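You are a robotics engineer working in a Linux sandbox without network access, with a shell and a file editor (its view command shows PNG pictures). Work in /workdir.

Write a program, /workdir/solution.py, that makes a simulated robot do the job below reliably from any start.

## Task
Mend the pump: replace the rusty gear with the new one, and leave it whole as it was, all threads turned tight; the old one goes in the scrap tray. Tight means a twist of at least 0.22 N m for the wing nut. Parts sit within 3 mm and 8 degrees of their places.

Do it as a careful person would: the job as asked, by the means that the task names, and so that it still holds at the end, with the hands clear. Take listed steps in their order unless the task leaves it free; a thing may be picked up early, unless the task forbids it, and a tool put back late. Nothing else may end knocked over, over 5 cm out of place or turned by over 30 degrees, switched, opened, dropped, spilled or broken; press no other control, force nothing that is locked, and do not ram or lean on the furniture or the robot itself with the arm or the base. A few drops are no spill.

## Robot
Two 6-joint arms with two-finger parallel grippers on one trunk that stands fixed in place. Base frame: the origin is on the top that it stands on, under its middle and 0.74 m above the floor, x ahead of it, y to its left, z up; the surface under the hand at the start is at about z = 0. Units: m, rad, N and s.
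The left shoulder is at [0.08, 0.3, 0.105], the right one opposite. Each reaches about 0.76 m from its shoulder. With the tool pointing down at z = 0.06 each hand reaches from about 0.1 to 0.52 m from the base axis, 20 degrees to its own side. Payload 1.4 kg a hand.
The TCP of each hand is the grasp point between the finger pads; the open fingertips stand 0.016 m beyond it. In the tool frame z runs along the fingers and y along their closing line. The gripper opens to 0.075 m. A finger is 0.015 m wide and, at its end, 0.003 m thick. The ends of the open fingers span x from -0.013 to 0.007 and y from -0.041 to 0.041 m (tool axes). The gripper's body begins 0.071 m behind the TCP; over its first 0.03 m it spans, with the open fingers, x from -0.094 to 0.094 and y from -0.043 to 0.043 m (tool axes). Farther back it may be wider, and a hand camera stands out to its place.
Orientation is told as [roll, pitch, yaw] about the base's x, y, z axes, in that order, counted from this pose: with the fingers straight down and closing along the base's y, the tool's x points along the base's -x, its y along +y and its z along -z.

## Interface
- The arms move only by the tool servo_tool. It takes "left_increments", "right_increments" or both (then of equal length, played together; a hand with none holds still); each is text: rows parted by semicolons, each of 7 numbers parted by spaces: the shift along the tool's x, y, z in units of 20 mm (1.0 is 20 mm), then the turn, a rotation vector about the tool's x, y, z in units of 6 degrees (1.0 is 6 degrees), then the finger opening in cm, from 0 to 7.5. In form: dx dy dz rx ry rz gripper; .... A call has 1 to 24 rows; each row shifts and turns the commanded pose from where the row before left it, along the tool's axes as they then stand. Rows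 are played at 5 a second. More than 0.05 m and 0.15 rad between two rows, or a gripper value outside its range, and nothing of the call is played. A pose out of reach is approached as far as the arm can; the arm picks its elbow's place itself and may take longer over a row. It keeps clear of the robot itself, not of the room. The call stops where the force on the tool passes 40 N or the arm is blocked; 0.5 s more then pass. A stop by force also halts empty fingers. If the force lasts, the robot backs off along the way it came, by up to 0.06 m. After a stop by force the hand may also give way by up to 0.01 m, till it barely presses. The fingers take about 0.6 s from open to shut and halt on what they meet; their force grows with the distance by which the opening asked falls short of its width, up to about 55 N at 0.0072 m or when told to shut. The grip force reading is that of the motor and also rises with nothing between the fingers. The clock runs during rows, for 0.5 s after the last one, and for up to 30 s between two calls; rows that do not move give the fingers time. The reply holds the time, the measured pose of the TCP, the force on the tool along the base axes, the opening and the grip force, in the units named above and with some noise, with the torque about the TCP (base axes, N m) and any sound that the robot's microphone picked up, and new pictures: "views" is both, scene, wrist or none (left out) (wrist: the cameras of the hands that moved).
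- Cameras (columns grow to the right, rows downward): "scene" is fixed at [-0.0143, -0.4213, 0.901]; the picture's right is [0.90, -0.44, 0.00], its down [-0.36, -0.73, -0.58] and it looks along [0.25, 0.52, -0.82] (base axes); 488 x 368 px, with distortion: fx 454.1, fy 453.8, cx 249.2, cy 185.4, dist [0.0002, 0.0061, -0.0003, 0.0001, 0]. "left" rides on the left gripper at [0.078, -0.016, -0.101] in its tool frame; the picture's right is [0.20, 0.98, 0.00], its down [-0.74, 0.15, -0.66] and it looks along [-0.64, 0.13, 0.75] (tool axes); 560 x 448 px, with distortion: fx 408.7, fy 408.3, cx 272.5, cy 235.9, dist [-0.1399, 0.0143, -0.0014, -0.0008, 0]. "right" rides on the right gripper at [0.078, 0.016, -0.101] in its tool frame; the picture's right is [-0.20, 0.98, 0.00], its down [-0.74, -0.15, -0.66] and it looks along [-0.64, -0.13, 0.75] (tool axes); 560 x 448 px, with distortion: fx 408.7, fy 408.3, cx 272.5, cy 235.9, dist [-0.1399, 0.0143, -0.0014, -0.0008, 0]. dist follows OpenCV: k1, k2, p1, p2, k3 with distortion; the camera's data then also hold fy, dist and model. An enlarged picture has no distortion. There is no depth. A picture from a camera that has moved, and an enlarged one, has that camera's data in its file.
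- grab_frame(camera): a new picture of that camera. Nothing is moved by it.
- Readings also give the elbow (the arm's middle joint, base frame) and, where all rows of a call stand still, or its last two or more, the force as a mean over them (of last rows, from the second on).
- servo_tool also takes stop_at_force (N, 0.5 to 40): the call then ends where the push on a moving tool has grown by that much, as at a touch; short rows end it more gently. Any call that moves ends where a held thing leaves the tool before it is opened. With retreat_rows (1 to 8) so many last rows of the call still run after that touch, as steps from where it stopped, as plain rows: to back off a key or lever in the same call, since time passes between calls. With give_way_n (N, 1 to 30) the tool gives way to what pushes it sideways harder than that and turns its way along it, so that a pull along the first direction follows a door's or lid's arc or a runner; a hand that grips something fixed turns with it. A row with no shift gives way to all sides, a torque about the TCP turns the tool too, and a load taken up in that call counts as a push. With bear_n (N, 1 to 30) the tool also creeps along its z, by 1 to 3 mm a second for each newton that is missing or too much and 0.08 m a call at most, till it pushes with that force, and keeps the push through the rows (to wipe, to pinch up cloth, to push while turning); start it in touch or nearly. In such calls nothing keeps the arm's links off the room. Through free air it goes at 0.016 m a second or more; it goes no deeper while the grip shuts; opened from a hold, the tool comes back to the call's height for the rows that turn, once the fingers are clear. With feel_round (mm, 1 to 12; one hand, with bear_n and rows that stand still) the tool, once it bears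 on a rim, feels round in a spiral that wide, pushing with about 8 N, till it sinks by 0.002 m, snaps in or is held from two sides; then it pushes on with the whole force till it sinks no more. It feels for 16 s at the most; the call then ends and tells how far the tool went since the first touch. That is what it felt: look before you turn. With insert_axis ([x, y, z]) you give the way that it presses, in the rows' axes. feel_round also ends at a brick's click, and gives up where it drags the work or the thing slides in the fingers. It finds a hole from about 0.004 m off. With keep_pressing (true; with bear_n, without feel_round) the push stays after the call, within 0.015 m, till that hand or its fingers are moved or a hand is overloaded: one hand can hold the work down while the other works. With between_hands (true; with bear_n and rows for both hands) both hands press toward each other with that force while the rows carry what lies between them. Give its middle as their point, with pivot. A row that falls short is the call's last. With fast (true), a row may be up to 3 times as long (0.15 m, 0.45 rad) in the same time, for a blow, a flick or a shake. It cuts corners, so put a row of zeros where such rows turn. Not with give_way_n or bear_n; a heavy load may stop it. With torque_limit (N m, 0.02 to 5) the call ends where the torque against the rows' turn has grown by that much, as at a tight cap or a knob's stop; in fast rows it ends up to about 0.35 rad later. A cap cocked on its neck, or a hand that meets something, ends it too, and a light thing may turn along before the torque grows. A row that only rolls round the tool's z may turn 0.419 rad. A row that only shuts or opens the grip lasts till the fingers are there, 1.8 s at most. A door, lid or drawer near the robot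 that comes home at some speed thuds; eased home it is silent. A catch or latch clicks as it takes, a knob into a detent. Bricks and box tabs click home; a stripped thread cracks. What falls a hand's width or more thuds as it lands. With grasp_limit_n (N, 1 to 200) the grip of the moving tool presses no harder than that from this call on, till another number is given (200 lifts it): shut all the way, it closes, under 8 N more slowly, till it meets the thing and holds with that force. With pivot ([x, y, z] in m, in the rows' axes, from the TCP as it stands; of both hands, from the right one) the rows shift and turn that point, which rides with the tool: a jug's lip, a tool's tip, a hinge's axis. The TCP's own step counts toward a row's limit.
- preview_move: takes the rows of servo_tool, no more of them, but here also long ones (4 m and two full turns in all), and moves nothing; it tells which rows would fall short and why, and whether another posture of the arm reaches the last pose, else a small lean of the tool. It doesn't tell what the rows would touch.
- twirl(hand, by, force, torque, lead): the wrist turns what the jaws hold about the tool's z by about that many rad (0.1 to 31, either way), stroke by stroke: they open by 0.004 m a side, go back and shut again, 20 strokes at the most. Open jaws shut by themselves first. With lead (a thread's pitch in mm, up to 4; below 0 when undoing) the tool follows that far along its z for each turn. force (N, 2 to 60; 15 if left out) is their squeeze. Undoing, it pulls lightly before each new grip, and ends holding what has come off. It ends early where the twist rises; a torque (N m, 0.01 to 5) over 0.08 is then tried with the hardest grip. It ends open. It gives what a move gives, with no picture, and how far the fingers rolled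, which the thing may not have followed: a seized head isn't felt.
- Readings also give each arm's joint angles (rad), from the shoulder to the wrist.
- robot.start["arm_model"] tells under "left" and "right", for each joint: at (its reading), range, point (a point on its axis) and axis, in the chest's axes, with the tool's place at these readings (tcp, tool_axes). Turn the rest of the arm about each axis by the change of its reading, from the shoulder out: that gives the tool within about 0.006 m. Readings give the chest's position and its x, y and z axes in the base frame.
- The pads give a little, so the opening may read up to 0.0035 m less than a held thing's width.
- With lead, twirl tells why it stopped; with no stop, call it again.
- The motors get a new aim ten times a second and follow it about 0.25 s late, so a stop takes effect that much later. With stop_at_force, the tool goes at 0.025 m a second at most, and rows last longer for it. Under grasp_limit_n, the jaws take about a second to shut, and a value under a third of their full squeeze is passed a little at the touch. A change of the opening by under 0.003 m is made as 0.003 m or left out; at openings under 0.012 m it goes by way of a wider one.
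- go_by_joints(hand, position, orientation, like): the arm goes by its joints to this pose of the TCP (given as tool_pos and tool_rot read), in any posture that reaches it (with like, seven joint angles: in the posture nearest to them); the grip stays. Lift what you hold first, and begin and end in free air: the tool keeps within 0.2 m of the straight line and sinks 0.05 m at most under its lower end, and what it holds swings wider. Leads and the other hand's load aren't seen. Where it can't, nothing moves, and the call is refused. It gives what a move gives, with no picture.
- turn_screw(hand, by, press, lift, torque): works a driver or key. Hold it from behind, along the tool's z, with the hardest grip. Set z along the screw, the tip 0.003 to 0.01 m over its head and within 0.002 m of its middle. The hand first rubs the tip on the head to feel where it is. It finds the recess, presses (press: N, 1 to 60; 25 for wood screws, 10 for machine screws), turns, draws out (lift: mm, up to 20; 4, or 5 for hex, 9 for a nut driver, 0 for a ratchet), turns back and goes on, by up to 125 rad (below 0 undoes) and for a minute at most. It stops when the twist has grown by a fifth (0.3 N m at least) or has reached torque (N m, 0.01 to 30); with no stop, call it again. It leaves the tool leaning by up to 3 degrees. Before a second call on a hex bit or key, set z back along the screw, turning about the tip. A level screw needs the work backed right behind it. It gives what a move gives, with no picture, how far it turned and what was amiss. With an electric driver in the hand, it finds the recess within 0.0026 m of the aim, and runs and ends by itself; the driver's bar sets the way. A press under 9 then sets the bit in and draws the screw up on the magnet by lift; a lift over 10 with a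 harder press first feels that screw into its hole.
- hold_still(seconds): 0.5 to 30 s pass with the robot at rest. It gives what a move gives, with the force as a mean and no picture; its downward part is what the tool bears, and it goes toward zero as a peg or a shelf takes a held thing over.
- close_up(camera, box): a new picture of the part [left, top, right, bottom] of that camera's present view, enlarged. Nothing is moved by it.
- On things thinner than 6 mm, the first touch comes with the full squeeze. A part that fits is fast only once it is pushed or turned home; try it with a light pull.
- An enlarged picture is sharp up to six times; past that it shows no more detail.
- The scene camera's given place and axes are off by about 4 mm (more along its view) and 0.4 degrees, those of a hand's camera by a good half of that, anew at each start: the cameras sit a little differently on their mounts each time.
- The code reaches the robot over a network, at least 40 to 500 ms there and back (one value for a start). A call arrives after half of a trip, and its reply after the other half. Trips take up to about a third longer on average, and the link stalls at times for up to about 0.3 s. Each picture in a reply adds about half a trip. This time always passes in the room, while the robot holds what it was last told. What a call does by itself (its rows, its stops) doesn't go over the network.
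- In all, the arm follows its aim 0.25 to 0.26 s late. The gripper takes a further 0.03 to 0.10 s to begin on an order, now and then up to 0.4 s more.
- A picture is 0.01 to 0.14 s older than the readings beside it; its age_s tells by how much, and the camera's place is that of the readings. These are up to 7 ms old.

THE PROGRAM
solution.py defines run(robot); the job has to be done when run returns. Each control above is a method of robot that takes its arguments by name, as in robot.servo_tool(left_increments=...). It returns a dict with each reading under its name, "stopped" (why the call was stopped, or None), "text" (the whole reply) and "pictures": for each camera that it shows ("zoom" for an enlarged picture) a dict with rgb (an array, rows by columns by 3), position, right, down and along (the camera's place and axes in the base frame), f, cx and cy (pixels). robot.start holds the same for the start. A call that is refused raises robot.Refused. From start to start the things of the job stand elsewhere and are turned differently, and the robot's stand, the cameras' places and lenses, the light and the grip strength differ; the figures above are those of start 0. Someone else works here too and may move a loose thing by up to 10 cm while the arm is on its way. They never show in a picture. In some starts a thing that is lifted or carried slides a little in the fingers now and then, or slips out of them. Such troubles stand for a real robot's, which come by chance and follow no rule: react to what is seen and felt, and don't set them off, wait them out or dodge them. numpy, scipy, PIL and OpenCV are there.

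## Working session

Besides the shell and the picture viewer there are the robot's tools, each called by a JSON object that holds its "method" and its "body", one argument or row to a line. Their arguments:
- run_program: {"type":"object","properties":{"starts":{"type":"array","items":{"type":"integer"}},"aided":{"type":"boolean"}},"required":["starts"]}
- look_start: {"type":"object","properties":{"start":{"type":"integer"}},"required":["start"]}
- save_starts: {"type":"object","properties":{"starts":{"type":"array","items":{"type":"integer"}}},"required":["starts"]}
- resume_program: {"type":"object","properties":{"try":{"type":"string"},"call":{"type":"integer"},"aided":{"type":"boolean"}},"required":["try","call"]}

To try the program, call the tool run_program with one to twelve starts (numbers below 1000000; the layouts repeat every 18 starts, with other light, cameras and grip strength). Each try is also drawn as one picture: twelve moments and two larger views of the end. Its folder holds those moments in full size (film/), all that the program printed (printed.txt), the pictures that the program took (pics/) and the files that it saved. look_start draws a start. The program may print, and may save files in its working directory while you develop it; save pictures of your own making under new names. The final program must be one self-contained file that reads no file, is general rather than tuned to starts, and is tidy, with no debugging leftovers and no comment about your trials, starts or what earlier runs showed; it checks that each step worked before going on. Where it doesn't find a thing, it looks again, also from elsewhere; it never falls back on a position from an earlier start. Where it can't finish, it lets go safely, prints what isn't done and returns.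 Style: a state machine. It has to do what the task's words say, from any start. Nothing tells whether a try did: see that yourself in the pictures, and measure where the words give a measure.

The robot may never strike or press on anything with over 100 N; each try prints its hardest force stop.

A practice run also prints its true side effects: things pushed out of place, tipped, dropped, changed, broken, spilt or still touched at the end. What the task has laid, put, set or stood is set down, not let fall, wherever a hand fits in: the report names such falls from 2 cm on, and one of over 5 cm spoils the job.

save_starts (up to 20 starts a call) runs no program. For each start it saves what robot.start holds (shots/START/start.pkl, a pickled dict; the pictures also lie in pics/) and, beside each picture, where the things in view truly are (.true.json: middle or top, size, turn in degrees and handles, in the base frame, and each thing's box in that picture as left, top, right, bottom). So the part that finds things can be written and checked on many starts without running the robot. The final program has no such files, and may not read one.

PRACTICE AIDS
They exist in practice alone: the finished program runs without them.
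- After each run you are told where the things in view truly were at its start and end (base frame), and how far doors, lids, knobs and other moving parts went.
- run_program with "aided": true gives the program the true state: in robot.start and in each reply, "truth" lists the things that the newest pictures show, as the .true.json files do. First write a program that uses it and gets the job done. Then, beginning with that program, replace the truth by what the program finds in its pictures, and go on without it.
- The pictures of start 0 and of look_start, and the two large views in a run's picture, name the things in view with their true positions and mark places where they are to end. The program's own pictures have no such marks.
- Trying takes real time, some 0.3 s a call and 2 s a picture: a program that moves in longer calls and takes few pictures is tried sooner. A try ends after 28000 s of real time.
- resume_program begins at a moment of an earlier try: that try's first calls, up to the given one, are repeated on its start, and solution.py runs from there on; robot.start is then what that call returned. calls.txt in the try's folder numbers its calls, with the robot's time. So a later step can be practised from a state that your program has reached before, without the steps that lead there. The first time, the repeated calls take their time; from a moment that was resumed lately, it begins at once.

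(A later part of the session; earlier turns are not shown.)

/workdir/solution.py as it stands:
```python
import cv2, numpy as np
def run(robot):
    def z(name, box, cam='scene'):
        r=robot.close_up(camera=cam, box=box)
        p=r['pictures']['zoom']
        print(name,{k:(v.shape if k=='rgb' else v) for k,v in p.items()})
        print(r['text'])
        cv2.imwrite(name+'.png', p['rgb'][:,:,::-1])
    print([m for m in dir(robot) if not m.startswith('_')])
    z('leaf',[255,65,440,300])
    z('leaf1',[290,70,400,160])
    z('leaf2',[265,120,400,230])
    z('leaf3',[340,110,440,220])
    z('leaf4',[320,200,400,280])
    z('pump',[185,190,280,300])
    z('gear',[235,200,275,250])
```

{"method": "run_program", "body": {
  "starts": [13],
  "aided": true
}}

```text
start 13: the program ran to its end; ended at 2 s after 7 calls; force stops 0; side effects: none; picture: runs/003_start13/film.png
truly, at the start (base frame, m): drive gear middle [0.336, 0.067, 0.058], turned -135.0 degrees; new gear middle [0.429, 0.023, 0.033], turned -29.0 degrees; wear plate middle [0.325, 0.057, 0.059], turned -135.0 degrees; pump cover middle [0.325, 0.057, 0.077], turned -135.0 degrees; thick washer middle [0.369, 0.1, 0.089], turned -135.0 degrees; thick washer middle [0.281, 0.013, 0.089], turned -135.0 degrees; wing nut middle [0.369, 0.1, 0.104], turned -135.0 degrees; wing nut middle [0.281, 0.013, 0.104], turned -135.0 degrees; scrap top [0.256, -0.12, 0.004], turned -4.0 degrees; scrap tray middle [0.256, -0.12, 0.018], turned -4.0 degrees; pump leaflet middle [0.534, -0.145, 0.133], turned -135.0 degrees; gear block middle [0.081, -0.074, 0.013], turned -135.0 degrees
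truly, at the end (base frame, m): drive gear middle [0.336, 0.067, 0.058], turned -135.0 degrees; new gear middle [0.429, 0.023, 0.033], turned -29.0 degrees; wear plate middle [0.325, 0.057, 0.059], turned -135.0 degrees; pump cover middle [0.325, 0.057, 0.077], turned -135.0 degrees; thick washer middle [0.369, 0.1, 0.089], turned -135.0 degrees; thick washer middle [0.281, 0.013, 0.089], turned -135.0 degrees; wing nut middle [0.369, 0.1, 0.104], turned -135.0 degrees; wing nut middle [0.281, 0.013, 0.104], turned -135.0 degrees; scrap top [0.256, -0.12, 0.004], turned -4.0 degrees; scrap tray middle [0.256, -0.12, 0.018], turned -4.0 degrees; pump leaflet middle [0.534, -0.145, 0.133], turned -135.0 degrees; gear block middle [0.081, -0.074, 0.013], turned -135.0 degrees
['Refused', 'start']
leaf {'position': array([-0.3948, -0.214 ,  0.6233]), 'right': array([ 0.2856, -0.9583,  0.    ]), 'down': array([-0.4808, -0.1433, -0.865 ]), 'along': array([ 0.829 ,  0.2471, -0.5017]), 'f': 795.9, 'cx': 93.2, 'cy': 190.7, 'age_s': 0.036, 'rgb': (372, 488, 3)}
1.58 times; it has an f, cx and cy of its own
leaf1 {'position': array([-0.3948, -0.214 ,  0.6233]), 'right': array([ 0.2856, -0.9583,  0.    ]), 'down': array([-0.4808, -0.1433, -0.865 ]), 'along': array([ 0.829 ,  0.2471, -0.5017]), 'f': 2078.8, 'cx': -152.3, 'cy': 477.5, 'age_s': 0.041, 'rgb': (372, 488, 3)}
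4.14 times; it has an f, cx and cy of its own
leaf2 {'position': array([-0.3948, -0.214 ,  0.6233]), 'right': array([ 0.2856, -0.9583,  0.    ]), 'down': array([-0.4808, -0.1433, -0.865 ]), 'along': array([ 0.829 ,  0.2471, -0.5017]), 'f': 1700.9, 'cx': -38.1, 'cy': 221.3, 'age_s': 0.075, 'rgb': (372, 488, 3)}
3.38 times; it has an f, cx and cy of its own
leaf3 {'position': array([-0.3948, -0.214 ,  0.6233]), 'right': array([ 0.2856, -0.9583,  0.    ]), 'down': array([-0.4808, -0.1433, -0.865 ]), 'along': array([ 0.829 ,  0.2471, -0.5017]), 'f': 1700.9, 'cx': -232.5, 'cy': 255.2, 'age_s': 0.079, 'rgb': (372, 488, 3)}
3.38 times; it has an f, cx and cy of its own
leaf4 {'position': array([-0.3948, -0.214 ,  0.6233]), 'right': array([ 0.2856, -0.9583,  0.    ]), 'down': array([-0.4808, -0.1433, -0.865 ]), 'along': array([ 0.829 ,  0.2471, -0.5017]), 'f': 2336.3, 'cx': -271.1, 'cy': -67.9, 'age_s': 0.083, 'rgb': (372, 488, 3)}
4.65 times; it has an f, cx and cy of its own
pump {'position': array([-0.3948, -0.214 ,  0.6233]), 'right': array([ 0.2856, -0.9583,  0.    ]), 'down': array([-0.4808, -0.1433, -0.865 ]), 'along': array([ 0.829 ,  0.2471, -0.5017]), 'f': 1699.6, 'cx': 300.3, 'cy': -15.6, 'age_s': 0.087, 'rgb': (372, 488, 3)}
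3.38 times; it has an f, cx and cy of its own
gear {'position': array([-0.3948, -0.214 ,  0.6233]), 'right': array([ 0.2856, -0.9583,  0.    ]), 'down': array([-0.4808, -0.1433, -0.865 ]), 'along': array([ 0.829 ,  0.2471, -0.5017]), 'f': 3741.9, 'cx': 200.6, 'cy': -108.8, 'age_s': 0.071, 'rgb': (372, 488, 3)}
7.45 times; it has an f, cx and cy of its own
```

```bash
cd /workdir; ls -R runs/003_start13; cat runs/003_start13/calls.txt; cd runs/003_start13; python3 -c "
import cv2,numpy as np
I=[cv2.imread(n+'.png') for n in ['leaf1','leaf2','leaf3','leaf4','pump','gear']]
cv2.imwrite('/workdir/tmp/a.png',np.vstack([np.hstack(I[:3]),np.hstack(I[3:])]))"
```

```text
runs/003_start13:
calls.txt
film
film.png
gear.png
leaf.png
leaf1.png
leaf2.png
leaf3.png
leaf4.png
pics
printed.txt
pump.png
solution.py

runs/003_start13/film:
00_0s.png
01_0s.png
02_0s.png
03_0s.png
04_0s.png
05_0s.png
06_2s.png
07_2s.png
08_2s.png
09_2s.png
10_2s.png
11_2s.png

runs/003_start13/pics:
000_left.json
000_left.png
000_right.json
000_right.png
000_scene.json
000_scene.png
001_zoom.json
001_zoom.png
002_zoom.json
002_zoom.png
003_zoom.json
003_zoom.png
004_zoom.json
004_zoom.png
005_zoom.json
005_zoom.png
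006_zoom.json
006_zoom.png
007_zoom.json
007_zoom.png
1 0.1 s close_up
2 0.4 s close_up
3 0.7 s close_up
4 1.0 s close_up
5 1.2 s close_up
6 1.5 s close_up
7 1.8 s close_up
```

View /workdir/tmp/a.png

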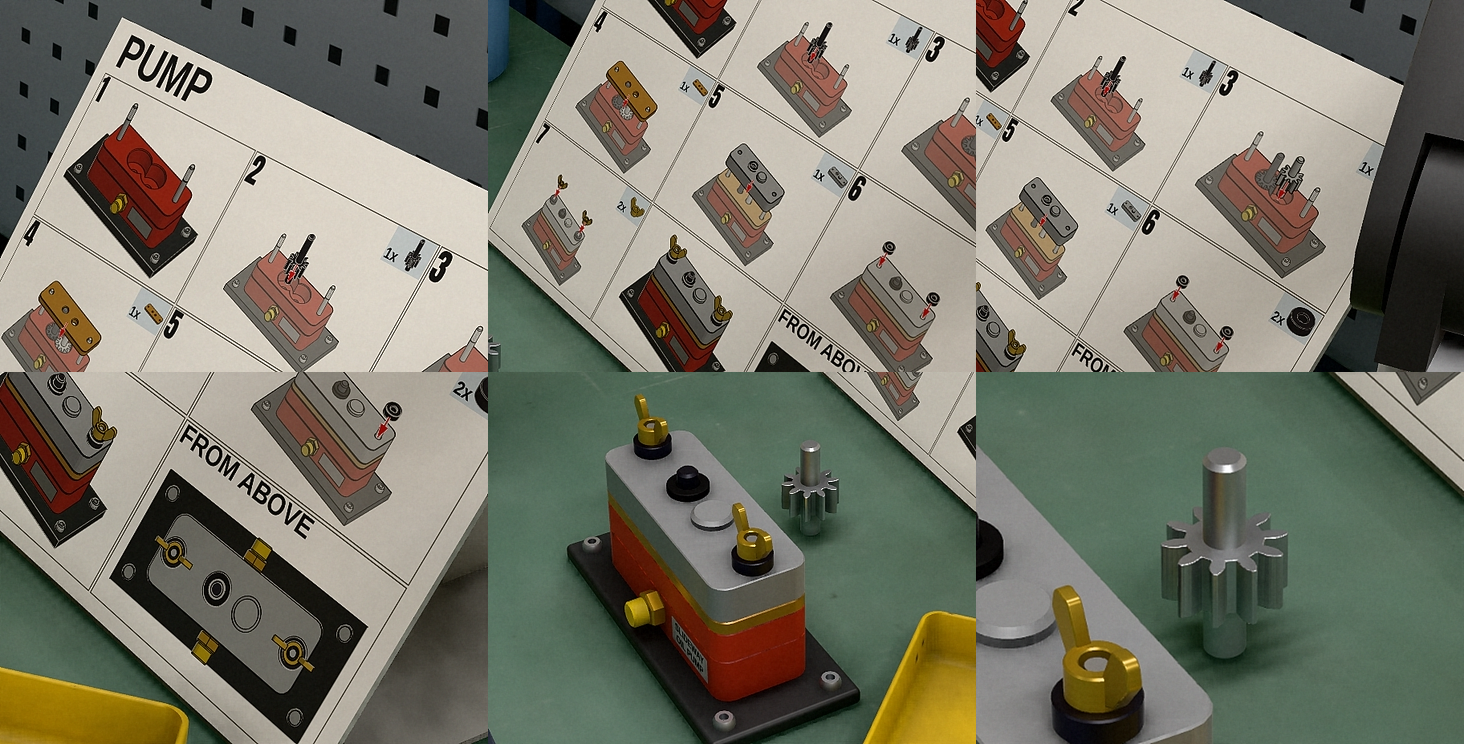

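View /workdir/runs/003_start13/film.png

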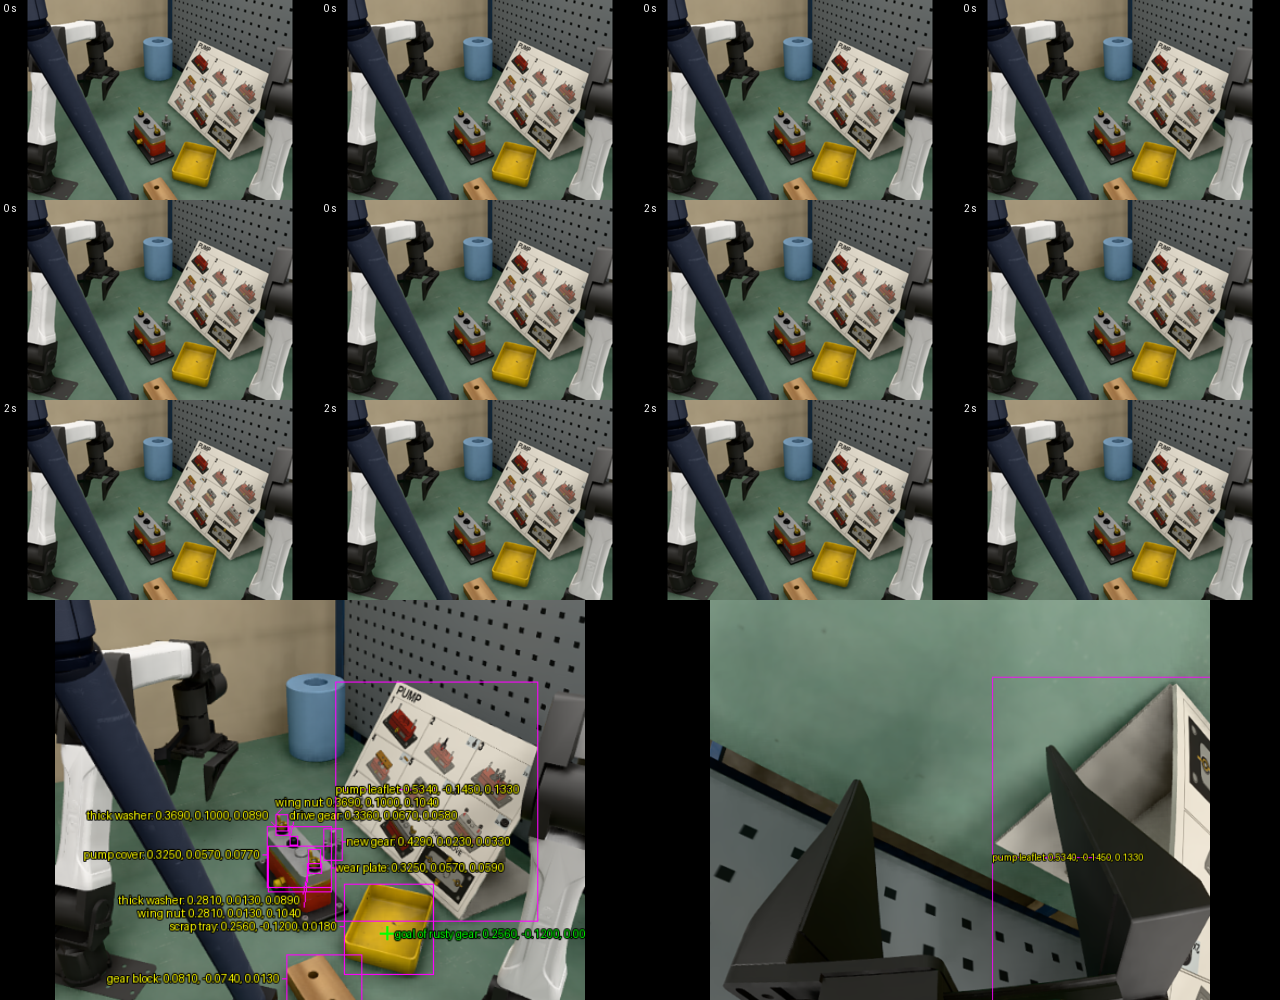

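```bash
cd /workdir; mkdir -p dev; cat > dev/base0.py <<'E'
import cv2, numpy as np, pickle, time
from scipy.spatial.transform import Rotation as Rot
np.set_printoptions(precision=4, suppress=True, linewidth=160)
R0=np.diag([-1.,1,-1])
def rpy2R(r): return Rot.from_euler('xyz',r).as_matrix()@R0
def R2rpy(R): return Rot.from_matrix(R@R0).as_euler('xyz')
LOG=[]
class Arm:
    def __init__(s,robot,h):
        s.r=robot; s.h=h; s.upd(robot.start); s.cp=s.p.copy(); s.cR=s.R.copy(); s.g=round(s.w*100,2)
        s.g=min(s.g,7.5)
    def upd(s,r):
        s.last=r
        if s.h+'_tool_pos' in r:
            s.p=np.array(r[s.h+'_tool_pos']); s.R=rpy2R(r[s.h+'_tool_rot']); s.w=r[s.h+'_width']; s.q=np.array(r[s.h+'_joint angles']); s.f=np.array(r[s.h+'_force']); s.tq=np.array(r[s.h+'_ft_torque'])
    def rows(s,p,R,g=None,step=0.03,ang=0.12,n=None,still=0):
        if g is None: g=s.g
        dr=Rot.from_matrix(s.cR.T@R).as_rotvec(); d=np.array(p)-s.cp
        n=n or max(1,int(np.ceil(max(np.linalg.norm(d)/step,np.linalg.norm(dr)/ang))))
        out=[]; Rc=s.cR
        for i in range(n):
            out.append(np.r_[Rc.T@d/n/0.02, dr/n/np.radians(6), g]); Rc=Rc@Rot.from_rotvec(dr/n).as_matrix()
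        out+= [np.r_[np.zeros(6),g]]*still
        s.cp=np.array(p,float); s.cR=R; s.g=g
        return out
    def play(s,rows,**kw):
        for i in range(0,len(rows),24):
            k=dict(kw)
            if i+24<len(rows): k.pop('views',None)
            r=s.r.servo_tool(**{s.h+'_increments':';'.join(' '.join('%.4f'%v for v in row) for row in rows[i:i+24])},**k)
            s.upd(r)
            if r['stopped']: print('STOP',r['stopped']); break
        return r
    def go(s,p,R=None,g=None,step=0.03,ang=0.12,n=None,still=0,tag='',**kw):
        if R is None: R=s.cR
        r=s.play(s.rows(p,R,g,step,ang,n,still),**kw)
        s.show(tag); LOG.append((tag,s.cp.copy(),s.cR.copy(),r))
        return r
    def show(s,tag=''):
        print('%-8s t=%.1f cmd'%(tag,s.last.get('t',-1)),s.cp,'err mm',np.round((s.p-s.cp)*1e3,1),'deg',np.round(np.degrees(Rot.from_matrix(s.R@s.cR.T).as_rotvec()),1),'F',s.f,'T',s.tq,'w',s.w,s.last.get(s.h+'_gripper_force'))
def save(): pickle.dump(LOG,open('log.pkl','wb'))
def truth(r,name): return [t for t in r.get('truth',[]) if t['name']==name]
E
cat > dev/e1.py <<'E'
def run(robot):
    print(type(robot.start['truth']), str(robot.start['truth'])[:300])
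    L=Arm(robot,'left')
    t0=time.time()
    r=L.go([0.36,0.28,0.2],rpy2R([0,0,0]),tag='up'); print(r['text'])
    r=L.go([0.33,0.12,0.2],rpy2R([0,0,0]),views='wrist',tag='a'); print(r['text'])
    L.go([0.33,0.12,0.2],still=2,tag='still')
    for k in range(8): L.go(L.cp+[0.001,0,0],tag='+x')
    for k in range(8): L.go(L.cp+[-0.001,0,0],tag='-x')
    for k in range(8): L.go(L.cp+[0,0.001,0],tag='+y')
    for k in range(8): L.go(L.cp+[0,-0.001,0],tag='-y')
    for k in range(8): L.go(L.cp+[0,0,0.001],tag='+z')
    for k in range(8): L.go(L.cp+[0,0,-0.001],tag='-z')
    for p,y in [([0.34,0.12,0.16],0),([0.34,0.12,0.16],-0.7),([0.34,0.12,0.16],-1.57),([0.34,0.12,0.16],-2.3),([0.34,0.12,0.16],0.7),([0.34,0.182,0.145],0),([0.34,0.058,0.145],0),([0.28,0.12,0.15],0),([0.28,0.12,0.25],0)]:
        L.go(p,rpy2R([0,0,y]),views='wrist',tag='v',still=1)
    r=L.go([0.34,0.12,0.16],g=0,views='wrist',tag='v',still=3)
    r=L.go([0.34,0.12,0.16],g=3,views='wrist',tag='v',still=3)
    print(time.time()-t0)
    save()
E
cat dev/base0.py dev/e1.py > solution.py
```

```text
(no output)
```

{"method": "run_program", "body": {
  "starts": [1],
  "aided": true
}}

```text
start 1: the program ran to its end; ended at 77 s after 63 calls; force stops 1, the hardest at 40 N; side effects: none; picture: runs/004_start1/film.png
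truly, at the start (base frame, m): drive gear middle [0.34, 0.135, 0.058], turned -90.0 degrees; new gear middle [0.252, 0.019, 0.033], turned 174.0 degrees; wear plate middle [0.34, 0.12, 0.059], turned -90.0 degrees; pump cover middle [0.34, 0.12, 0.077], turned -90.0 degrees; thick washer middle [0.34, 0.182, 0.089], turned -90.0 degrees; thick washer middle [0.34, 0.058, 0.089], turned -90.0 degrees; wing nut middle [0.34, 0.182, 0.104], turned -90.0 degrees; wing nut middle [0.34, 0.058, 0.104], turned -90.0 degrees; scrap top [0.41, -0.156, 0.004], turned -93.0 degrees; scrap tray middle [0.41, -0.156, 0.018], turned -93.0 degrees; gear block middle [0.26, -0.145, 0.013], turned -90.0 degrees; pump leaflet middle [0.64, 0.008, 0.133], turned -88.0 degrees; wiper roll middle [0.64, 0.62, 0.095], turned -90.0 degrees
truly, at the end (base frame, m): drive gear middle [0.34, 0.136, 0.058], turned -94.0 degrees; new gear middle [0.252, 0.019, 0.033], turned 174.0 degrees; wear plate middle [0.34, 0.12, 0.059], turned -90.0 degrees; pump cover middle [0.34, 0.12, 0.077], turned -90.0 degrees; thick washer middle [0.34, 0.182, 0.089], turned -90.0 degrees; thick washer middle [0.34, 0.058, 0.089], turned -90.0 degrees; wing nut middle [0.34, 0.182, 0.104], turned -90.0 degrees; wing nut middle [0.34, 0.058, 0.104], turned -91.0 degrees; scrap top [0.41, -0.156, 0.004], turned -93.0 degrees; scrap tray middle [0.41, -0.156, 0.018], turned -93.0 degrees; gear block middle [0.26, -0.145, 0.013], turned -90.0 degrees; pump leaflet middle [0.64, 0.008, 0.133], turned -88.0 degrees
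  10.8 -45.2] deg [-0.3 -0.5  0.2] F [ 2.  -1.4  1.4] T [-0.01  0.04 -0.02] w 0.0751 0.1
-z       t=45.9 cmd [0.33  0.12  0.204] err mm [ 19.   10.9 -45.1] deg [-0.3 -0.5  0.2] F [ 3.7 -1.1  1.7] T [0.03 0.06 0.02] w 0.0751 0.1
-z       t=46.9 cmd [0.33  0.12  0.203] err mm [ 19.3  10.6 -44.5] deg [-0.4 -0.5  0.2] F [ 0.7 -0.5  0.5] T [-0.04  0.01  0.03] w 0.0751 0.2
-z       t=47.8 cmd [0.33  0.12  0.202] err mm [ 19.9  10.5 -45.8] deg [-0.4 -0.6  0.2] F [ 1.8 -0.8  1.8] T [-0.03  0.03  0.  ] w 0.0751 0.1
-z       t=48.8 cmd [0.33  0.12  0.201] err mm [ 19.9  10.5 -44.8] deg [-0.4 -0.6  0.2] F [ 0.8 -1.3  1.2] T [-0.01 -0.03 -0.01] w 0.0751 0.0
-z       t=49.7 cmd [0.33 0.12 0.2 ] err mm [ 19.5  10.2 -45.4] deg [-0.3 -0.5  0.2] F [ 2.9 -1.3  1.6] T [0.   0.01 0.03] w 0.0751 0.1
v        t=51.0 cmd [0.34 0.12 0.16] err mm [ 20.    9.5 -44. ] deg [-0.5 -0.8  0.3] F [-0.2 -0.1  0.7] T [ 0.    0.   -0.01] w 0.0751 0.1
v        t=53.3 cmd [0.34 0.12 0.16] err mm [ 20.7  10.6 -45.5] deg [-0.6 -0.9  0.4] F [ 1.8 -0.9  0.6] T [0.02 0.02 0.05] w 0.0751 0.0
v        t=56.0 cmd [0.34 0.12 0.16] err mm [ 20.6  10.  -44.8] deg [-0.2 -0.7  0.5] F [ 2.3 -1.4  0.7] T [0.01 0.02 0.03] w 0.0751 0.1
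v        t=58.4 cmd [0.34 0.12 0.16] err mm [ 19.8  10.9 -44.6] deg [-0.4 -0.8  0.3] F [ 3.3 -1.9  0.3] T [0.01 0.01 0.05] w 0.0751 0.1
v        t=65.2 cmd [0.34 0.12 0.16] err mm [ 31.4  16.9 -45.4] deg [ 1.4 -3.9 -1.5] F [5.8 1.5 3.1] T [ 0.09  0.12 -0.26] w 0.0751 0.1
v        t=67.5 cmd [0.34  0.182 0.145] err mm [ 23.8   2.8 -44.8] deg [-2.4 -1.8  1. ] F [ 2.2 -2.   2.6] T [-0.16 -0.01  0.09] w 0.0751 0.1
v        t=69.6 cmd [0.34  0.058 0.145] err mm [ 22.   13.5 -43. ] deg [ 0.1 -1.3 -0.1] F [-1.2  1.4  1.3] T [ 0.03  0.04 -0.05] w 0.0751 0.0
v        t=71.2 cmd [0.28 0.12 0.15] err mm [ 68.2 -28.2 -41.4] deg [-10.  -12.    0.5] F [  9.1 -10.1  10.9] T [ 0.31 -0.16 -0.24] w 0.0739 0.1
v        t=72.9 cmd [0.28 0.12 0.25] err mm [ 17.8   9.6 -72. ] deg [-1.  -1.1  0.4] F [-2.5  1.  -1.8] T [-0.06  0.    0.  ] w 0.0751 0.1
STOP stopped in row 5 (left hand): the force on the tool passed its limit at 40 N (the readings are from after the stop); the commanded pose is now the measured one
v        t=74.6 cmd [0.34 0.12 0.16] err mm [  2.7  11.2 -44.3] deg [-1.  -1.   0.4] F [-0.4 -0.1  0.3] T [ 0.01  0.   -0.01] w 0.0 0.0
v        t=76.5 cmd [0.34 0.12 0.16] err mm [  2.6  11.1 -44.5] deg [-0.9 -1.1  0.4] F [ 0.7 -0.6  0. ] T [ 0.03 -0.02  0.01] w 0.0299 0.1
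104.17929291725159
```

```bash
cd /workdir; head -100 runs/004_start1/printed.txt | cut -c1-170
```

```text
<class 'list'> [{'name': 'drive gear', 'centre': [0.34, 0.135, 0.058], 'size': [0.036, 0.034, 0.082], 'yaw': -90.0, 'tilt': 0, 'foot_top_z': [0.017, 0.099]}, {'name': 'ne
up       t=1.1 cmd [0.36 0.28 0.2 ] err mm [ 22.1   9.1 -39.8] deg [-0.3 -0.1 -0. ] F [-0.1  0.6 -1.7] T [ 0.   -0.01 -0.01] w 0.0751 0.1
t: 1.1
left_tool_pos: [0.3821, 0.2891, 0.1602]
left_tool_rot: [-0.005, -0.002, 0.0]
left_force: [-0.1, 0.6, -1.7]
left_ft_torque: [0.0, -0.01, -0.01]
left_width: 0.0751
left_gripper_force: 0.1
left_joint angles: [0.028, 0.384, 0.0, 1.223, 1.532, 1.566, 0.028]
left_elbow: [0.179, 0.2971, 0.35]
left hand out of reach, approached as far as the arm can: row 2 (row 2: joint 4 at its end (1 is at the shoulder); short by 0.019 m and 0.0 rad)
right_tool_pos: [0.3988, -0.2973, 0.1309]
right_tool_rot: [0.005, -0.006, -0.005]
right_force: [0.7, 0.1, -0.2]
right_ft_torque: [-0.06, 0.03, 0.0]
right_width: 0.0751
right_gripper_force: 0.0
right_joint angles: [0.003, 0.433, 0.0, 1.271, 1.433, 1.566, 0.01]
right_elbow: [0.1912, -0.299, 0.3451]
left joints allow a turn about the tool's z of: [2.094, -2.094]
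chest position: [0.0, -0.0001, 0.105]
chest axes: [[1.0, 0.0, 0.0], [0.0, 1.0, 0.0], [0.0, 0.0, 1.0]]
a        t=3.0 cmd [0.33 0.12 0.2 ] err mm [ 22.6  10.4 -40.9] deg [-0.6 -0.6 -0.2] F [-3.5  2.5 -2. ] T [-0.03  0.02 -0.03] w 0.0751 0.0
t: 3.0
left_tool_pos: [0.3526, 0.1304, 0.1591]
left_tool_rot: [-0.01, -0.01, -0.003]
left_force: [-3.5, 2.5, -2.0]
left_ft_torque: [-0.03, 0.02, -0.03]
left_width: 0.0751
left_gripper_force: 0.0
left_joint angles: [0.464, 0.417, 0.0, 1.18, 1.531, 1.566, 0.463]
left_elbow: [0.174, 0.2429, 0.3461]
right_tool_pos: [0.3988, -0.2973, 0.1309]
right_tool_rot: [0.005, -0.006, -0.005]
right_force: [-0.7, 0.7, -0.1]
right_ft_torque: [-0.01, 0.04, 0.02]
right_width: 0.0751
right_gripper_force: 0.0
right_joint angles: [0.003, 0.433, 0.0, 1.271, 1.433, 1.566, 0.01]
right_elbow: [0.1912, -0.299, 0.3451]
left joints allow a turn about the tool's z of: [0.0, -1.571]
chest position: [0.0, -0.0001, 0.105]
chest axes: [[1.0, 0.0, 0.0], [0.0, 1.0, 0.0], [0.0, 0.0, 1.0]]
still    t=4.5 cmd [0.33 0.12 0.2 ] err mm [ 22.8  10.4 -41.2] deg [-0.6 -0.6 -0.2] F [-2.2  0.7 -1. ] T [-0.04  0.01  0.  ] w 0.0751 0.0
+x       t=5.4 cmd [0.331 0.12  0.2  ] err mm [ 21.9  10.4 -41.2] deg [-0.6 -0.6 -0.2] F [-1.6  1.7 -1.1] T [-0.07  0.02  0.  ] w 0.0751 0.1
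+x       t=6.3 cmd [0.332 0.12  0.2  ] err mm [ 21.8   9.6 -41.5] deg [-0.6 -0.6 -0.2] F [-4.   0.8 -1.5] T [-0.03 -0.02 -0.03] w 0.0751 0.1
+x       t=7.3 cmd [0.333 0.12  0.2  ] err mm [ 20.8   9.5 -41.4] deg [-0.6 -0.6 -0.2] F [-3.   2.  -1.4] T [-0.05  0.02 -0.02] w 0.0751 0.1
+x       t=8.3 cmd [0.334 0.12  0.2  ] err mm [ 20.6  10.  -41.8] deg [-0.6 -0.6 -0.1] F [-2.3  0.7 -1.6] T [-0.03 -0.05 -0.02] w 0.0751 0.1
+x       t=9.2 cmd [0.335 0.12  0.2  ] err mm [ 20.    9.7 -41.3] deg [-0.6 -0.7 -0.1] F [-3.6  1.1 -1.7] T [-0.04  0.02 -0.01] w 0.0751 0.0
+x       t=10.2 cmd [0.336 0.12  0.2  ] err mm [ 20.5   9.4 -41.7] deg [-0.6 -0.6 -0. ] F [-3.6  1.7 -2.6] T [-0.07 -0.02 -0.01] w 0.0751 0.1
+x       t=11.1 cmd [0.337 0.12  0.2  ] err mm [ 19.9   9.2 -42.4] deg [-0.6 -0.6 -0. ] F [-3.   1.5 -1.7] T [-0.02  0.    0.01] w 0.0751 0.0
+x       t=12.0 cmd [0.338 0.12  0.2  ] err mm [ 20.1   9.4 -41.9] deg [-0.6 -0.6  0.1] F [-2.3  1.2 -1.7] T [-0.01  0.01  0.02] w 0.0751 0.1
-x       t=13.0 cmd [0.337 0.12  0.2  ] err mm [ 20.3  10.  -42.4] deg [-0.6 -0.5  0.1] F [ 1.5 -0.2  2.2] T [-0.02 -0.01  0.02] w 0.0751 0.1
-x       t=14.0 cmd [0.336 0.12  0.2  ] err mm [ 20.3   9.6 -43.2] deg [-0.5 -0.3 -0. ] F [ 2.6 -1.9  1.1] T [ 0.   -0.01 -0.01] w 0.0751 0.0
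-x       t=14.9 cmd [0.335 0.12  0.2  ] err mm [ 20.2   9.8 -44.1] deg [-0.4 -0.2 -0.1] F [ 3.9 -1.2  1.7] T [-0.03  0.05  0.01] w 0.0751 0.0
-x       t=15.8 cmd [0.334 0.12  0.2  ] err mm [ 19.5  10.2 -43.4] deg [-0.4 -0.2 -0.1] F [ 2.6 -1.7  0.5] T [ 0.01  0.05 -0.02] w 0.0751 0.1
-x       t=16.8 cmd [0.333 0.12  0.2  ] err mm [ 20.5  10.2 -43.4] deg [-0.4 -0.2 -0.1] F [ 2.6 -1.3  2. ] T [-0.04  0.02 -0.02] w 0.0751 0.0
-x       t=17.7 cmd [0.332 0.12  0.2  ] err mm [ 21.1   9.4 -42.8] deg [-0.4 -0.3 -0.2] F [ 5.2 -2.   1.8] T [ 0.    0.   -0.06] w 0.0751 0.1
-x       t=18.6 cmd [0.331 0.12  0.2  ] err mm [ 21.1   9.1 -42.5] deg [-0.4 -0.3 -0.2] F [ 3.7 -1.2  2.2] T [-0.03  0.01  0.01] w 0.0751 0.0
-x       t=19.6 cmd [0.33 0.12 0.2 ] err mm [ 20.3   8.6 -42.4] deg [-0.4 -0.3 -0.2] F [3.2 0.  0.8] T [-0.01  0.01 -0.03] w 0.0751 0.1
+y       t=20.5 cmd [0.33  0.121 0.2  ] err mm [ 20.3   8.4 -42.2] deg [-0.4 -0.3 -0.1] F [1.3 0.2 1.9] T [0.   0.01 0.  ] w 0.0751 0.1
+y       t=21.5 cmd [0.33  0.122 0.2  ] err mm [ 20.2   8.4 -42.1] deg [-0.4 -0.3 -0. ] F [ 2.8 -1.3  1.4] T [-0.03  0.02  0.01] w 0.0751 0.1
+y       t=22.4 cmd [0.33  0.123 0.2  ] err mm [ 19.9   8.5 -42.4] deg [-0.4 -0.2  0.1] F [ 2.5 -1.9  1.5] T [-0.02  0.    0.  ] w 0.0751 0.1
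+y       t=23.3 cmd [0.33  0.124 0.2  ] err mm [ 20.2   8.3 -42.5] deg [-0.4 -0.2  0.2] F [ 1.7 -1.   0. ] T [-0.01  0.03  0.01] w 0.0751 0.1
+y       t=24.2 cmd [0.33  0.125 0.2  ] err mm [ 20.2   8.2 -42. ] deg [-0.4 -0.2  0.2] F [ 3.1 -1.   0.8] T [-0.01  0.01  0.02] w 0.0751 0.0
+y       t=25.2 cmd [0.33  0.126 0.2  ] err mm [ 19.6   9.  -42.7] deg [-0.4 -0.2  0.2] F [ 3.  -2.6  1.2] T [-0.02  0.04  0.03] w 0.0751 0.1
+y       t=26.1 cmd [0.33  0.127 0.2  ] err mm [ 20.3   8.6 -43.3] deg [-0.4 -0.1  0.2] F [ 2.3 -1.9  1.3] T [0.01 0.04 0.03] w 0.0751 0.0
+y       t=27.1 cmd [0.33  0.128 0.2  ] err mm [ 19.9   9.3 -42.9] deg [-0.4 -0.2  0.2] F [ 3.6 -2.7  1.9] T [-0.02  0.05  0.03] w 0.0751 0.0
-y       t=28.1 cmd [0.33  0.127 0.2  ] err mm [ 19.9   9.8 -43.2] deg [-0.4 -0.2  0.2] F [-0.8 -0.7 -0.4] T [0.01 0.   0.01] w 0.0751 0.0
-y       t=29.0 cmd [0.33  0.126 0.2  ] err mm [ 20.5  10.  -42.6] deg [-0.5 -0.4  0.1] F [-0.6 -0.2  0.9] T [-0.01  0.03 -0.03] w 0.0751 0.2
-y       t=30.0 cmd [0.33  0.125 0.2  ] err mm [ 20.5   9.5 -42.1] deg [-0.5 -0.5 -0. ] F [-2.6  1.5 -1.4] T [-0.02 -0.01 -0.02] w 0.0751 0.0
-y       t=30.9 cmd [0.33  0.124 0.2  ] err mm [ 20.   10.3 -42.5] deg [-0.5 -0.5 -0.1] F [0.8 0.8 0.1] T [-0.05  0.03 -0.01] w 0.0751 0.1
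-y       t=31.8 cmd [0.33  0.123 0.2  ] err mm [ 20.5  10.4 -41.4] deg [-0.6 -0.6 -0.1] F [-4.5  1.6 -2.7] T [-0.03  0.   -0.03] w 0.0751 0.0
-y       t=32.8 cmd [0.33  0.122 0.2  ] err mm [ 20.4  10.9 -41.4] deg [-0.6 -0.7 -0.1] F [-2.1  1.3 -0.9] T [-0.01  0.04 -0.02] w 0.0751 0.1
-y       t=33.7 cmd [0.33  0.121 0.2  ] err mm [ 20.3  11.6 -41.5] deg [-0.6 -0.6 -0.2] F [-2.2  0.7 -0.9] T [ 0.    0.   -0.02] w 0.0751 0.0
-y       t=34.6 cmd [0.33 0.12 0.2 ] err mm [ 20.2  10.7 -42.2] deg [-0.6 -0.6 -0.2] F [-1.2  0.9 -1.7] T [-0.04 -0.02 -0.02] w 0.0751 0.1
+z       t=35.6 cmd [0.33  0.12  0.201] err mm [ 20.1  10.3 -42.8] deg [-0.6 -0.6 -0.2] F [-2.3  0.5 -1.2] T [0.   0.01 0.  ] w 0.0751 0.0
+z       t=36.5 cmd [0.33  0.12  0.202] err mm [ 19.9   9.7 -42.4] deg [-0.6 -0.6 -0.2] F [-2.8  2.5 -1.3] T [-0.04 -0.05 -0.07] w 0.0751 0.0
+z       t=37.4 cmd [0.33  0.12  0.203] err mm [ 20.    9.6 -43.4] deg [-0.6 -0.6 -0.2] F [-2.5  1.5 -1.7] T [ 0.01 -0.02 -0.06] w 0.0751 0.0
+z       t=38.4 cmd [0.33  0.12  0.204] err mm [ 20.4   9.5 -43.2] deg [-0.6 -0.7 -0.2] F [-0.7  0.3 -0.1] T [-0.03  0.05  0.01] w 0.0751 0.1
+z       t=39.3 cmd [0.33  0.12  0.205] err mm [ 20.4   9.5 -44.3] deg [-0.6 -0.7 -0.1] F [-0.4 -0.2  0.5] T [-0.04  0.01 -0.02] w 0.0751 0.0
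+z       t=40.2 cmd [0.33  0.12  0.206] err mm [ 20.   10.5 -44.9] deg [-0.5 -0.7  0.2] F [ 0.4  0.6 -2. ] T [-0.05 -0.06  0.05] w 0.0751 0.0
+z       t=41.2 cmd [0.33  0.12  0.207] err mm [ 20.   10.4 -45.9] deg [-0.5 -0.7  0.2] F [ 1.4 -1.2 -0.4] T [-0.05  0.    0.04] w 0.0751 0.1
+z       t=42.1 cmd [0.33  0.12  0.208] err mm [ 20.1  10.4 -46.9] deg [-0.5 -0.8  0.2] F [-0.1 -0.4 -0.3] T [-0.03 -0.01  0.01] w 0.0751 0.0
-z       t=43.1 cmd [0.33  0.12  0.207] err mm [ 20.1  10.4 -45.8] deg [-0.5 -0.8  0.2] F [1.1 0.4 0.3] T [-0.04 -0.03  0.02] w 0.0751 0.1
-z       t=44.0 cmd [0.33  0.12  0.206] err mm [ 19.3  10.9 -45.5] deg [-0.4 -0.6  0.2] F [ 2.5 -0.9  1.6] T [-0.01 -0.02 -0.01] w 0.0751 0.1
-z       t=45.0 cmd [0.33  0.12  0.205] err mm [ 18.9  10.8 -45.2] deg [-0.3 -0.5  0.2] F [ 2.  -1.4  1.4] T [-0.01  0.04 -0.02] w 0.0751 0.1
-z       t=45.9 cmd [0.33  0.12  0.204] err mm [ 19.   10.9 -45.1] deg [-0.3 -0.5  0.2] F [ 3.7 -1.1  1.7] T [0.03 0.06 0.02] w 0.0751 0.1
-z       t=46.9 cmd [0.33  0.12  0.203] err mm [ 19.3  10.6 -44.5] deg [-0.4 -0.5  0.2] F [ 0.7 -0.5  0.5] T [-0.04  0.01  0.03] w 0.0751 0.2
-z       t=47.8 cmd [0.33  0.12  0.202] err mm [ 19.9  10.5 -45.8] deg [-0.4 -0.6  0.2] F [ 1.8 -0.8  1.8] T [-0.03  0.03  0.  ] w 0.0751 0.1
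-z       t=48.8 cmd [0.33  0.12  0.201] err mm [ 19.9  10.5 -44.8] deg [-0.4 -0.6  0.2] F [ 0.8 -1.3  1.2] T [-0.01 -0.03 -0.01] w 0.0751 0.0
-z       t=49.7 cmd [0.33 0.12 0.2 ] err mm [ 19.5  10.2 -45.4] deg [-0.3 -0.5  0.2] F [ 2.9 -1.3  1.6] T [0.   0.01 0.03] w 0.0751 0.1
v        t=51.0 cmd [0.34 0.12 0.16] err mm [ 20.    9.5 -44. ] deg [-0.5 -0.8  0.3] F [-0.2 -0.1  0.7] T [ 0.    0.   -0.01] w 0.0751 0.1
v        t=53.3 cmd [0.34 0.12 0.16] err mm [ 20.7  10.6 -45.5] deg [-0.6 -0.9  0.4] F [ 1.8 -0.9  0.6] T [0.02 0.02 0.05] w 0.0751 0.0
v        t=56.0 cmd [0.34 0.12 0.16] err mm [ 20.6  10.  -44.8] deg [-0.2 -0.7  0.5] F [ 2.3 -1.4  0.7] T [0.01 0.02 0.03] w 0.0751 0.1
v        t=58.4 cmd [0.34 0.12 0.16] err mm [ 19.8  10.9 -44.6] deg [-0.4 -0.8  0.3] F [ 3.3 -1.9  0.3] T [0.01 0.01 0.05] w 0.0751 0.1
v        t=65.2 cmd [0.34 0.12 0.16] err mm [ 31.4  16.9 -45.4] deg [ 1.4 -3.9 -1.5] F [5.8 1.5 3.1] T [ 0.09  0.12 -0.26] w 0.0751 0.1
v        t=67.5 cmd [0.34  0.182 0.145] err mm [ 23.8   2.8 -44.8] deg [-2.4 -1.8  1. ] F [ 2.2 -2.   2.6] T [-0.16 -0.01  0.09] w 0.0751 0.1
v        t=69.6 cmd [0.34  0.058 0.145] err mm [ 22.   13.5 -43. ] deg [ 0.1 -1.3 -0.1] F [-1.2  1.4  1.3] T [ 0.03  0.04 -0.05] w 0.0751 0.0
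```

```bash
cd /workdir; cat > dev/mont.py <<'E'
import sys,cv2,numpy as np
def mont(ims,cols=3,out='/workdir/tmp/a.png',scale=1.0,labels=None):
    h=max(i.shape[0] for i in ims); w=max(i.shape[1] for i in ims)
    rows=(len(ims)+cols-1)//cols
    M=np.zeros((rows*h,cols*w,3),np.uint8)
    for k,i in enumerate(ims):
        if i.ndim==2: i=cv2.cvtColor(i.astype(np.uint8),cv2.COLOR_GRAY2BGR)
        i=i.copy()
        if labels: cv2.putText(i,str(labels[k]),(4,16),0,0.55,(0,255,255),1,cv2.LINE_AA)
        M[k//cols*h:k//cols*h+i.shape[0],k%cols*w:k%cols*w+i.shape[1]]=i
    if scale!=1: M=cv2.resize(M,None,fx=scale,fy=scale,interpolation=cv2.INTER_AREA)
    cv2.imwrite(out,M)
if __name__=='__main__':
    fs=sys.argv[3:]
    mont([cv2.imread(f) for f in fs],int(sys.argv[1]),scale=float(sys.argv[2]),labels=[f.split('/')[-1][:-4] for f in fs])
E
ls runs/004_start1/pics/*.png | tail -12; python3 dev/mont.py 3 0.85 $(ls runs/004_start1/pics/*.png | tail -12 | sed -n '1,5p;7p;10,12p')
```

```text
runs/004_start1/pics/002_left.png
runs/004_start1/pics/060_left.png
runs/004_start1/pics/062_left.png
runs/004_start1/pics/063_left.png
runs/004_start1/pics/064_left.png
runs/004_start1/pics/068_left.png
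runs/004_start1/pics/069_left.png
runs/004_start1/pics/070_left.png
runs/004_start1/pics/072_left.png
runs/004_start1/pics/073_left.png
runs/004_start1/pics/074_left.png
runs/004_start1/pics/076_left.png
```

View /workdir/tmp/a.png

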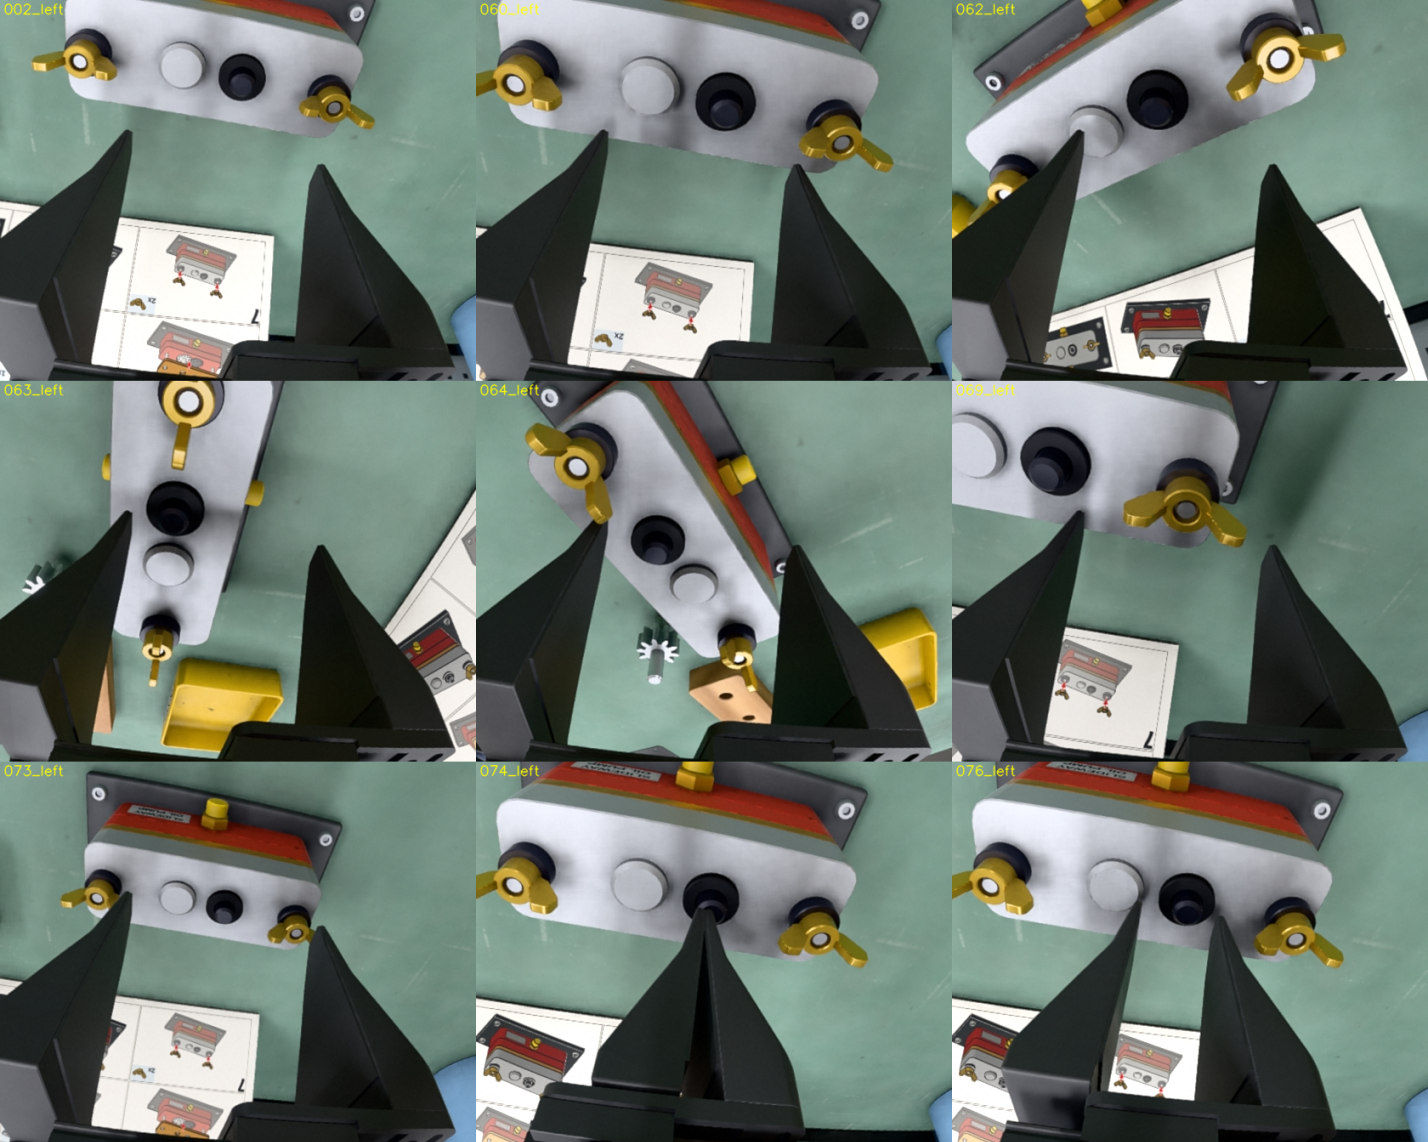

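```bash
cd /workdir; cat > dev/vis0.py <<'E'
import cv2, numpy as np, pickle, json
from scipy.spatial.transform import Rotation as Rot
from scipy.optimize import least_squares
np.set_printoptions(precision=4, suppress=True, linewidth=160)
R0=np.diag([-1.,1,-1])
def rpy2R(r): return Rot.from_euler('xyz',r).as_matrix()@R0
def camT(p):
    R=np.array([p['right'],p['down'],p['along']],float).T
    u,_,v=np.linalg.svd(R); T=np.eye(4); T[:3,:3]=u@v; T[:3,3]=p['position']; return T
def proj(p,T,X):
    c=(np.asarray(X,float)-T[:3,3])@T[:3,:3]
    x=c[...,0]/c[...,2]; y=c[...,1]/c[...,2]
    k1,k2,p1,p2,k3=p.get('dist',[0]*5)
    r=x*x+y*y; k=1+k1*r+k2*r*r+k3*r**3
    xd=x*k+2*p1*x*y+p2*(r+2*x*x); yd=y*k+p1*(r+2*y*y)+2*p2*x*y
    return np.stack([p['f']*xd+p['cx'],p.get('fy',p['f'])*yd+p['cy']],-1)
def circ(x,y,z,r,n=40):
    a=np.linspace(0,2*np.pi,n); return np.c_[x+r*np.cos(a),y+r*np.sin(a),np.full(n,z)]
def rrect(a,b,r,z,n=6):
    P=[]
    for k,(sx,sy) in enumerate([(1,1),(-1,1),(-1,-1),(1,-1)]):
        t=np.linspace(k*np.pi/2,(k+1)*np.pi/2,n)
        P+=list(np.c_[sx*(a-r)+r*np.cos(t),sy*(b-r)+r*np.sin(t),np.full(n,z)])
    P.append(P[0]); P=np.array(P)
    return np.vstack([np.linspace(P[i],P[i+1],6) for i in range(len(P)-1)])
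def pose(x,y,z,yaw):
    T=np.eye(4); T[:3,:3]=Rot.from_euler('z',yaw).as_matrix(); T[:3,3]=x,y,z; return T
def ap(T,X): return np.asarray(X)@T[:3,:3].T+T[:3,3]
def draw(im,uv,col=(0,255,0),s=1):
    cv2.polylines(im,[np.round(((uv+.5)*s-.5)*16).astype(np.int32)],False,col,1,cv2.LINE_AA,4)
E
cat > tmp/o.py <<'E'
import sys; sys.path.insert(0,'dev')
from vis0 import *; from mont import mont
L=pickle.load(open('runs/004_start1/log.pkl','rb'))
ims=[]
P=pose(.34,.12,0,-np.pi/2)
for tag,cp,cR,r in L:
    if 'left' in r.get('pictures',{}):
        p=r['pictures']['left']; T=camT(p); im=p['rgb'][:,:,::-1].copy()
        Tt=np.eye(4); Tt[:3,:3]=rpy2R(r['left_tool_rot']); Tt[:3,3]=r['left_tool_pos']
        X=np.linalg.inv(Tt)@T
        print(X[:3,3],X[:3,:3].T.ravel(), r['left_joint angles'])
        for c in [rrect(.075,.028,.01,.085),circ(-.015,0,.09,.011),circ(.015,0,.09,.011),circ(.062,0,.103,.004),circ(-.062,0,.103,.004)]:
            draw(im,proj(p,T,ap(P,c)))
        w=r['left_width']/2
        for s in (-1,1): draw(im,proj(p,T,ap(Tt,[[-.005,s*w,.016],[.005,s*w,.016],[0,s*w,.016],[0,s*w,0]])),(0,0,255))
        ims.append(im)
mont([ims[i] for i in (0,2,3,4,9,10)],3,scale=.9)
E
python3 tmp/o.py
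```

```text
[ 0.079  -0.0162 -0.1009] [ 0.2026  0.9793  0.0003 -0.7386  0.153  -0.6565 -0.6429  0.1328  0.7543] [0.464, 0.417, 0.0, 1.18, 1.531, 1.566, 0.463]
[ 0.079  -0.0161 -0.1012] [ 0.2032  0.9791 -0.0005 -0.7386  0.1529 -0.6566 -0.6428  0.1338  0.7543] [0.459, 0.421, 0.0, 1.346, 1.358, 1.569, 0.464]
[ 0.0788 -0.0174 -0.101 ] [ 0.2033  0.9791 -0.0004 -0.7395  0.1533 -0.6555 -0.6418  0.1336  0.7552] [0.534, 0.438, 0.0, 1.328, 1.358, 1.571, -0.159]
[ 0.0782 -0.0171 -0.1008] [ 0.202   0.9794  0.0013 -0.7387  0.1532 -0.6564 -0.6431  0.1316  0.7544] [0.62, 0.365, 0.0, 1.429, 1.335, 1.574, -0.942]
[ 0.0774 -0.0169 -0.1008] [ 0.2026  0.9793 -0.0002 -0.7384  0.1526 -0.6569 -0.6433  0.1332  0.754 ] [0.642, 0.236, 0.0, 1.6, 1.29, 1.574, -1.651]
[ 0.0788 -0.0155 -0.1012] [ 0.2024  0.9793  0.     -0.7385  0.1526 -0.6568 -0.6432  0.1329  0.7541] [0.396, 0.332, 0.0, 1.468, 1.288, 1.62, 1.068]
[ 0.0791 -0.0163 -0.1008] [ 0.2027  0.9792 -0.0008 -0.739   0.1524 -0.6562 -0.6425  0.1336  0.7546] [0.304, 0.323, 0.0, 1.543, 1.234, 1.541, 0.323]
[ 0.0791 -0.016  -0.1008] [ 0.2017  0.9795  0.0007 -0.7392  0.1527 -0.656  -0.6426  0.1317  0.7548] [0.59, 0.552, 0.0, 1.206, 1.365, 1.585, 0.586]
[ 0.0789 -0.0164 -0.1009] [ 0.2026  0.9793  0.0005 -0.7392  0.1533 -0.6558 -0.6423  0.1325  0.7549] [0.543, 0.209, 0.0, 1.658, 1.004, 1.531, 0.557]
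[ 0.0788 -0.0162 -0.1006] [ 0.2028  0.9792 -0.0004 -0.7384  0.1527 -0.6568 -0.6431  0.1335  0.754 ] [0.541, 0.218, 0.0, 1.368, 1.529, 1.567, 0.548]
[ 0.079  -0.0164 -0.1011] [ 0.2025  0.9793  0.0003 -0.7388  0.153  -0.6564 -0.6428  0.1327  0.7545] [0.473, 0.347, 0.0, 1.45, 1.321, 1.564, 0.48]
[ 0.0791 -0.0161 -0.1009] [ 0.2025  0.9793 -0.0012 -0.7391  0.1521 -0.6562 -0.6424  0.1338  0.7546] [0.475, 0.346, 0.0, 1.452, 1.319, 1.566, 0.482]
```

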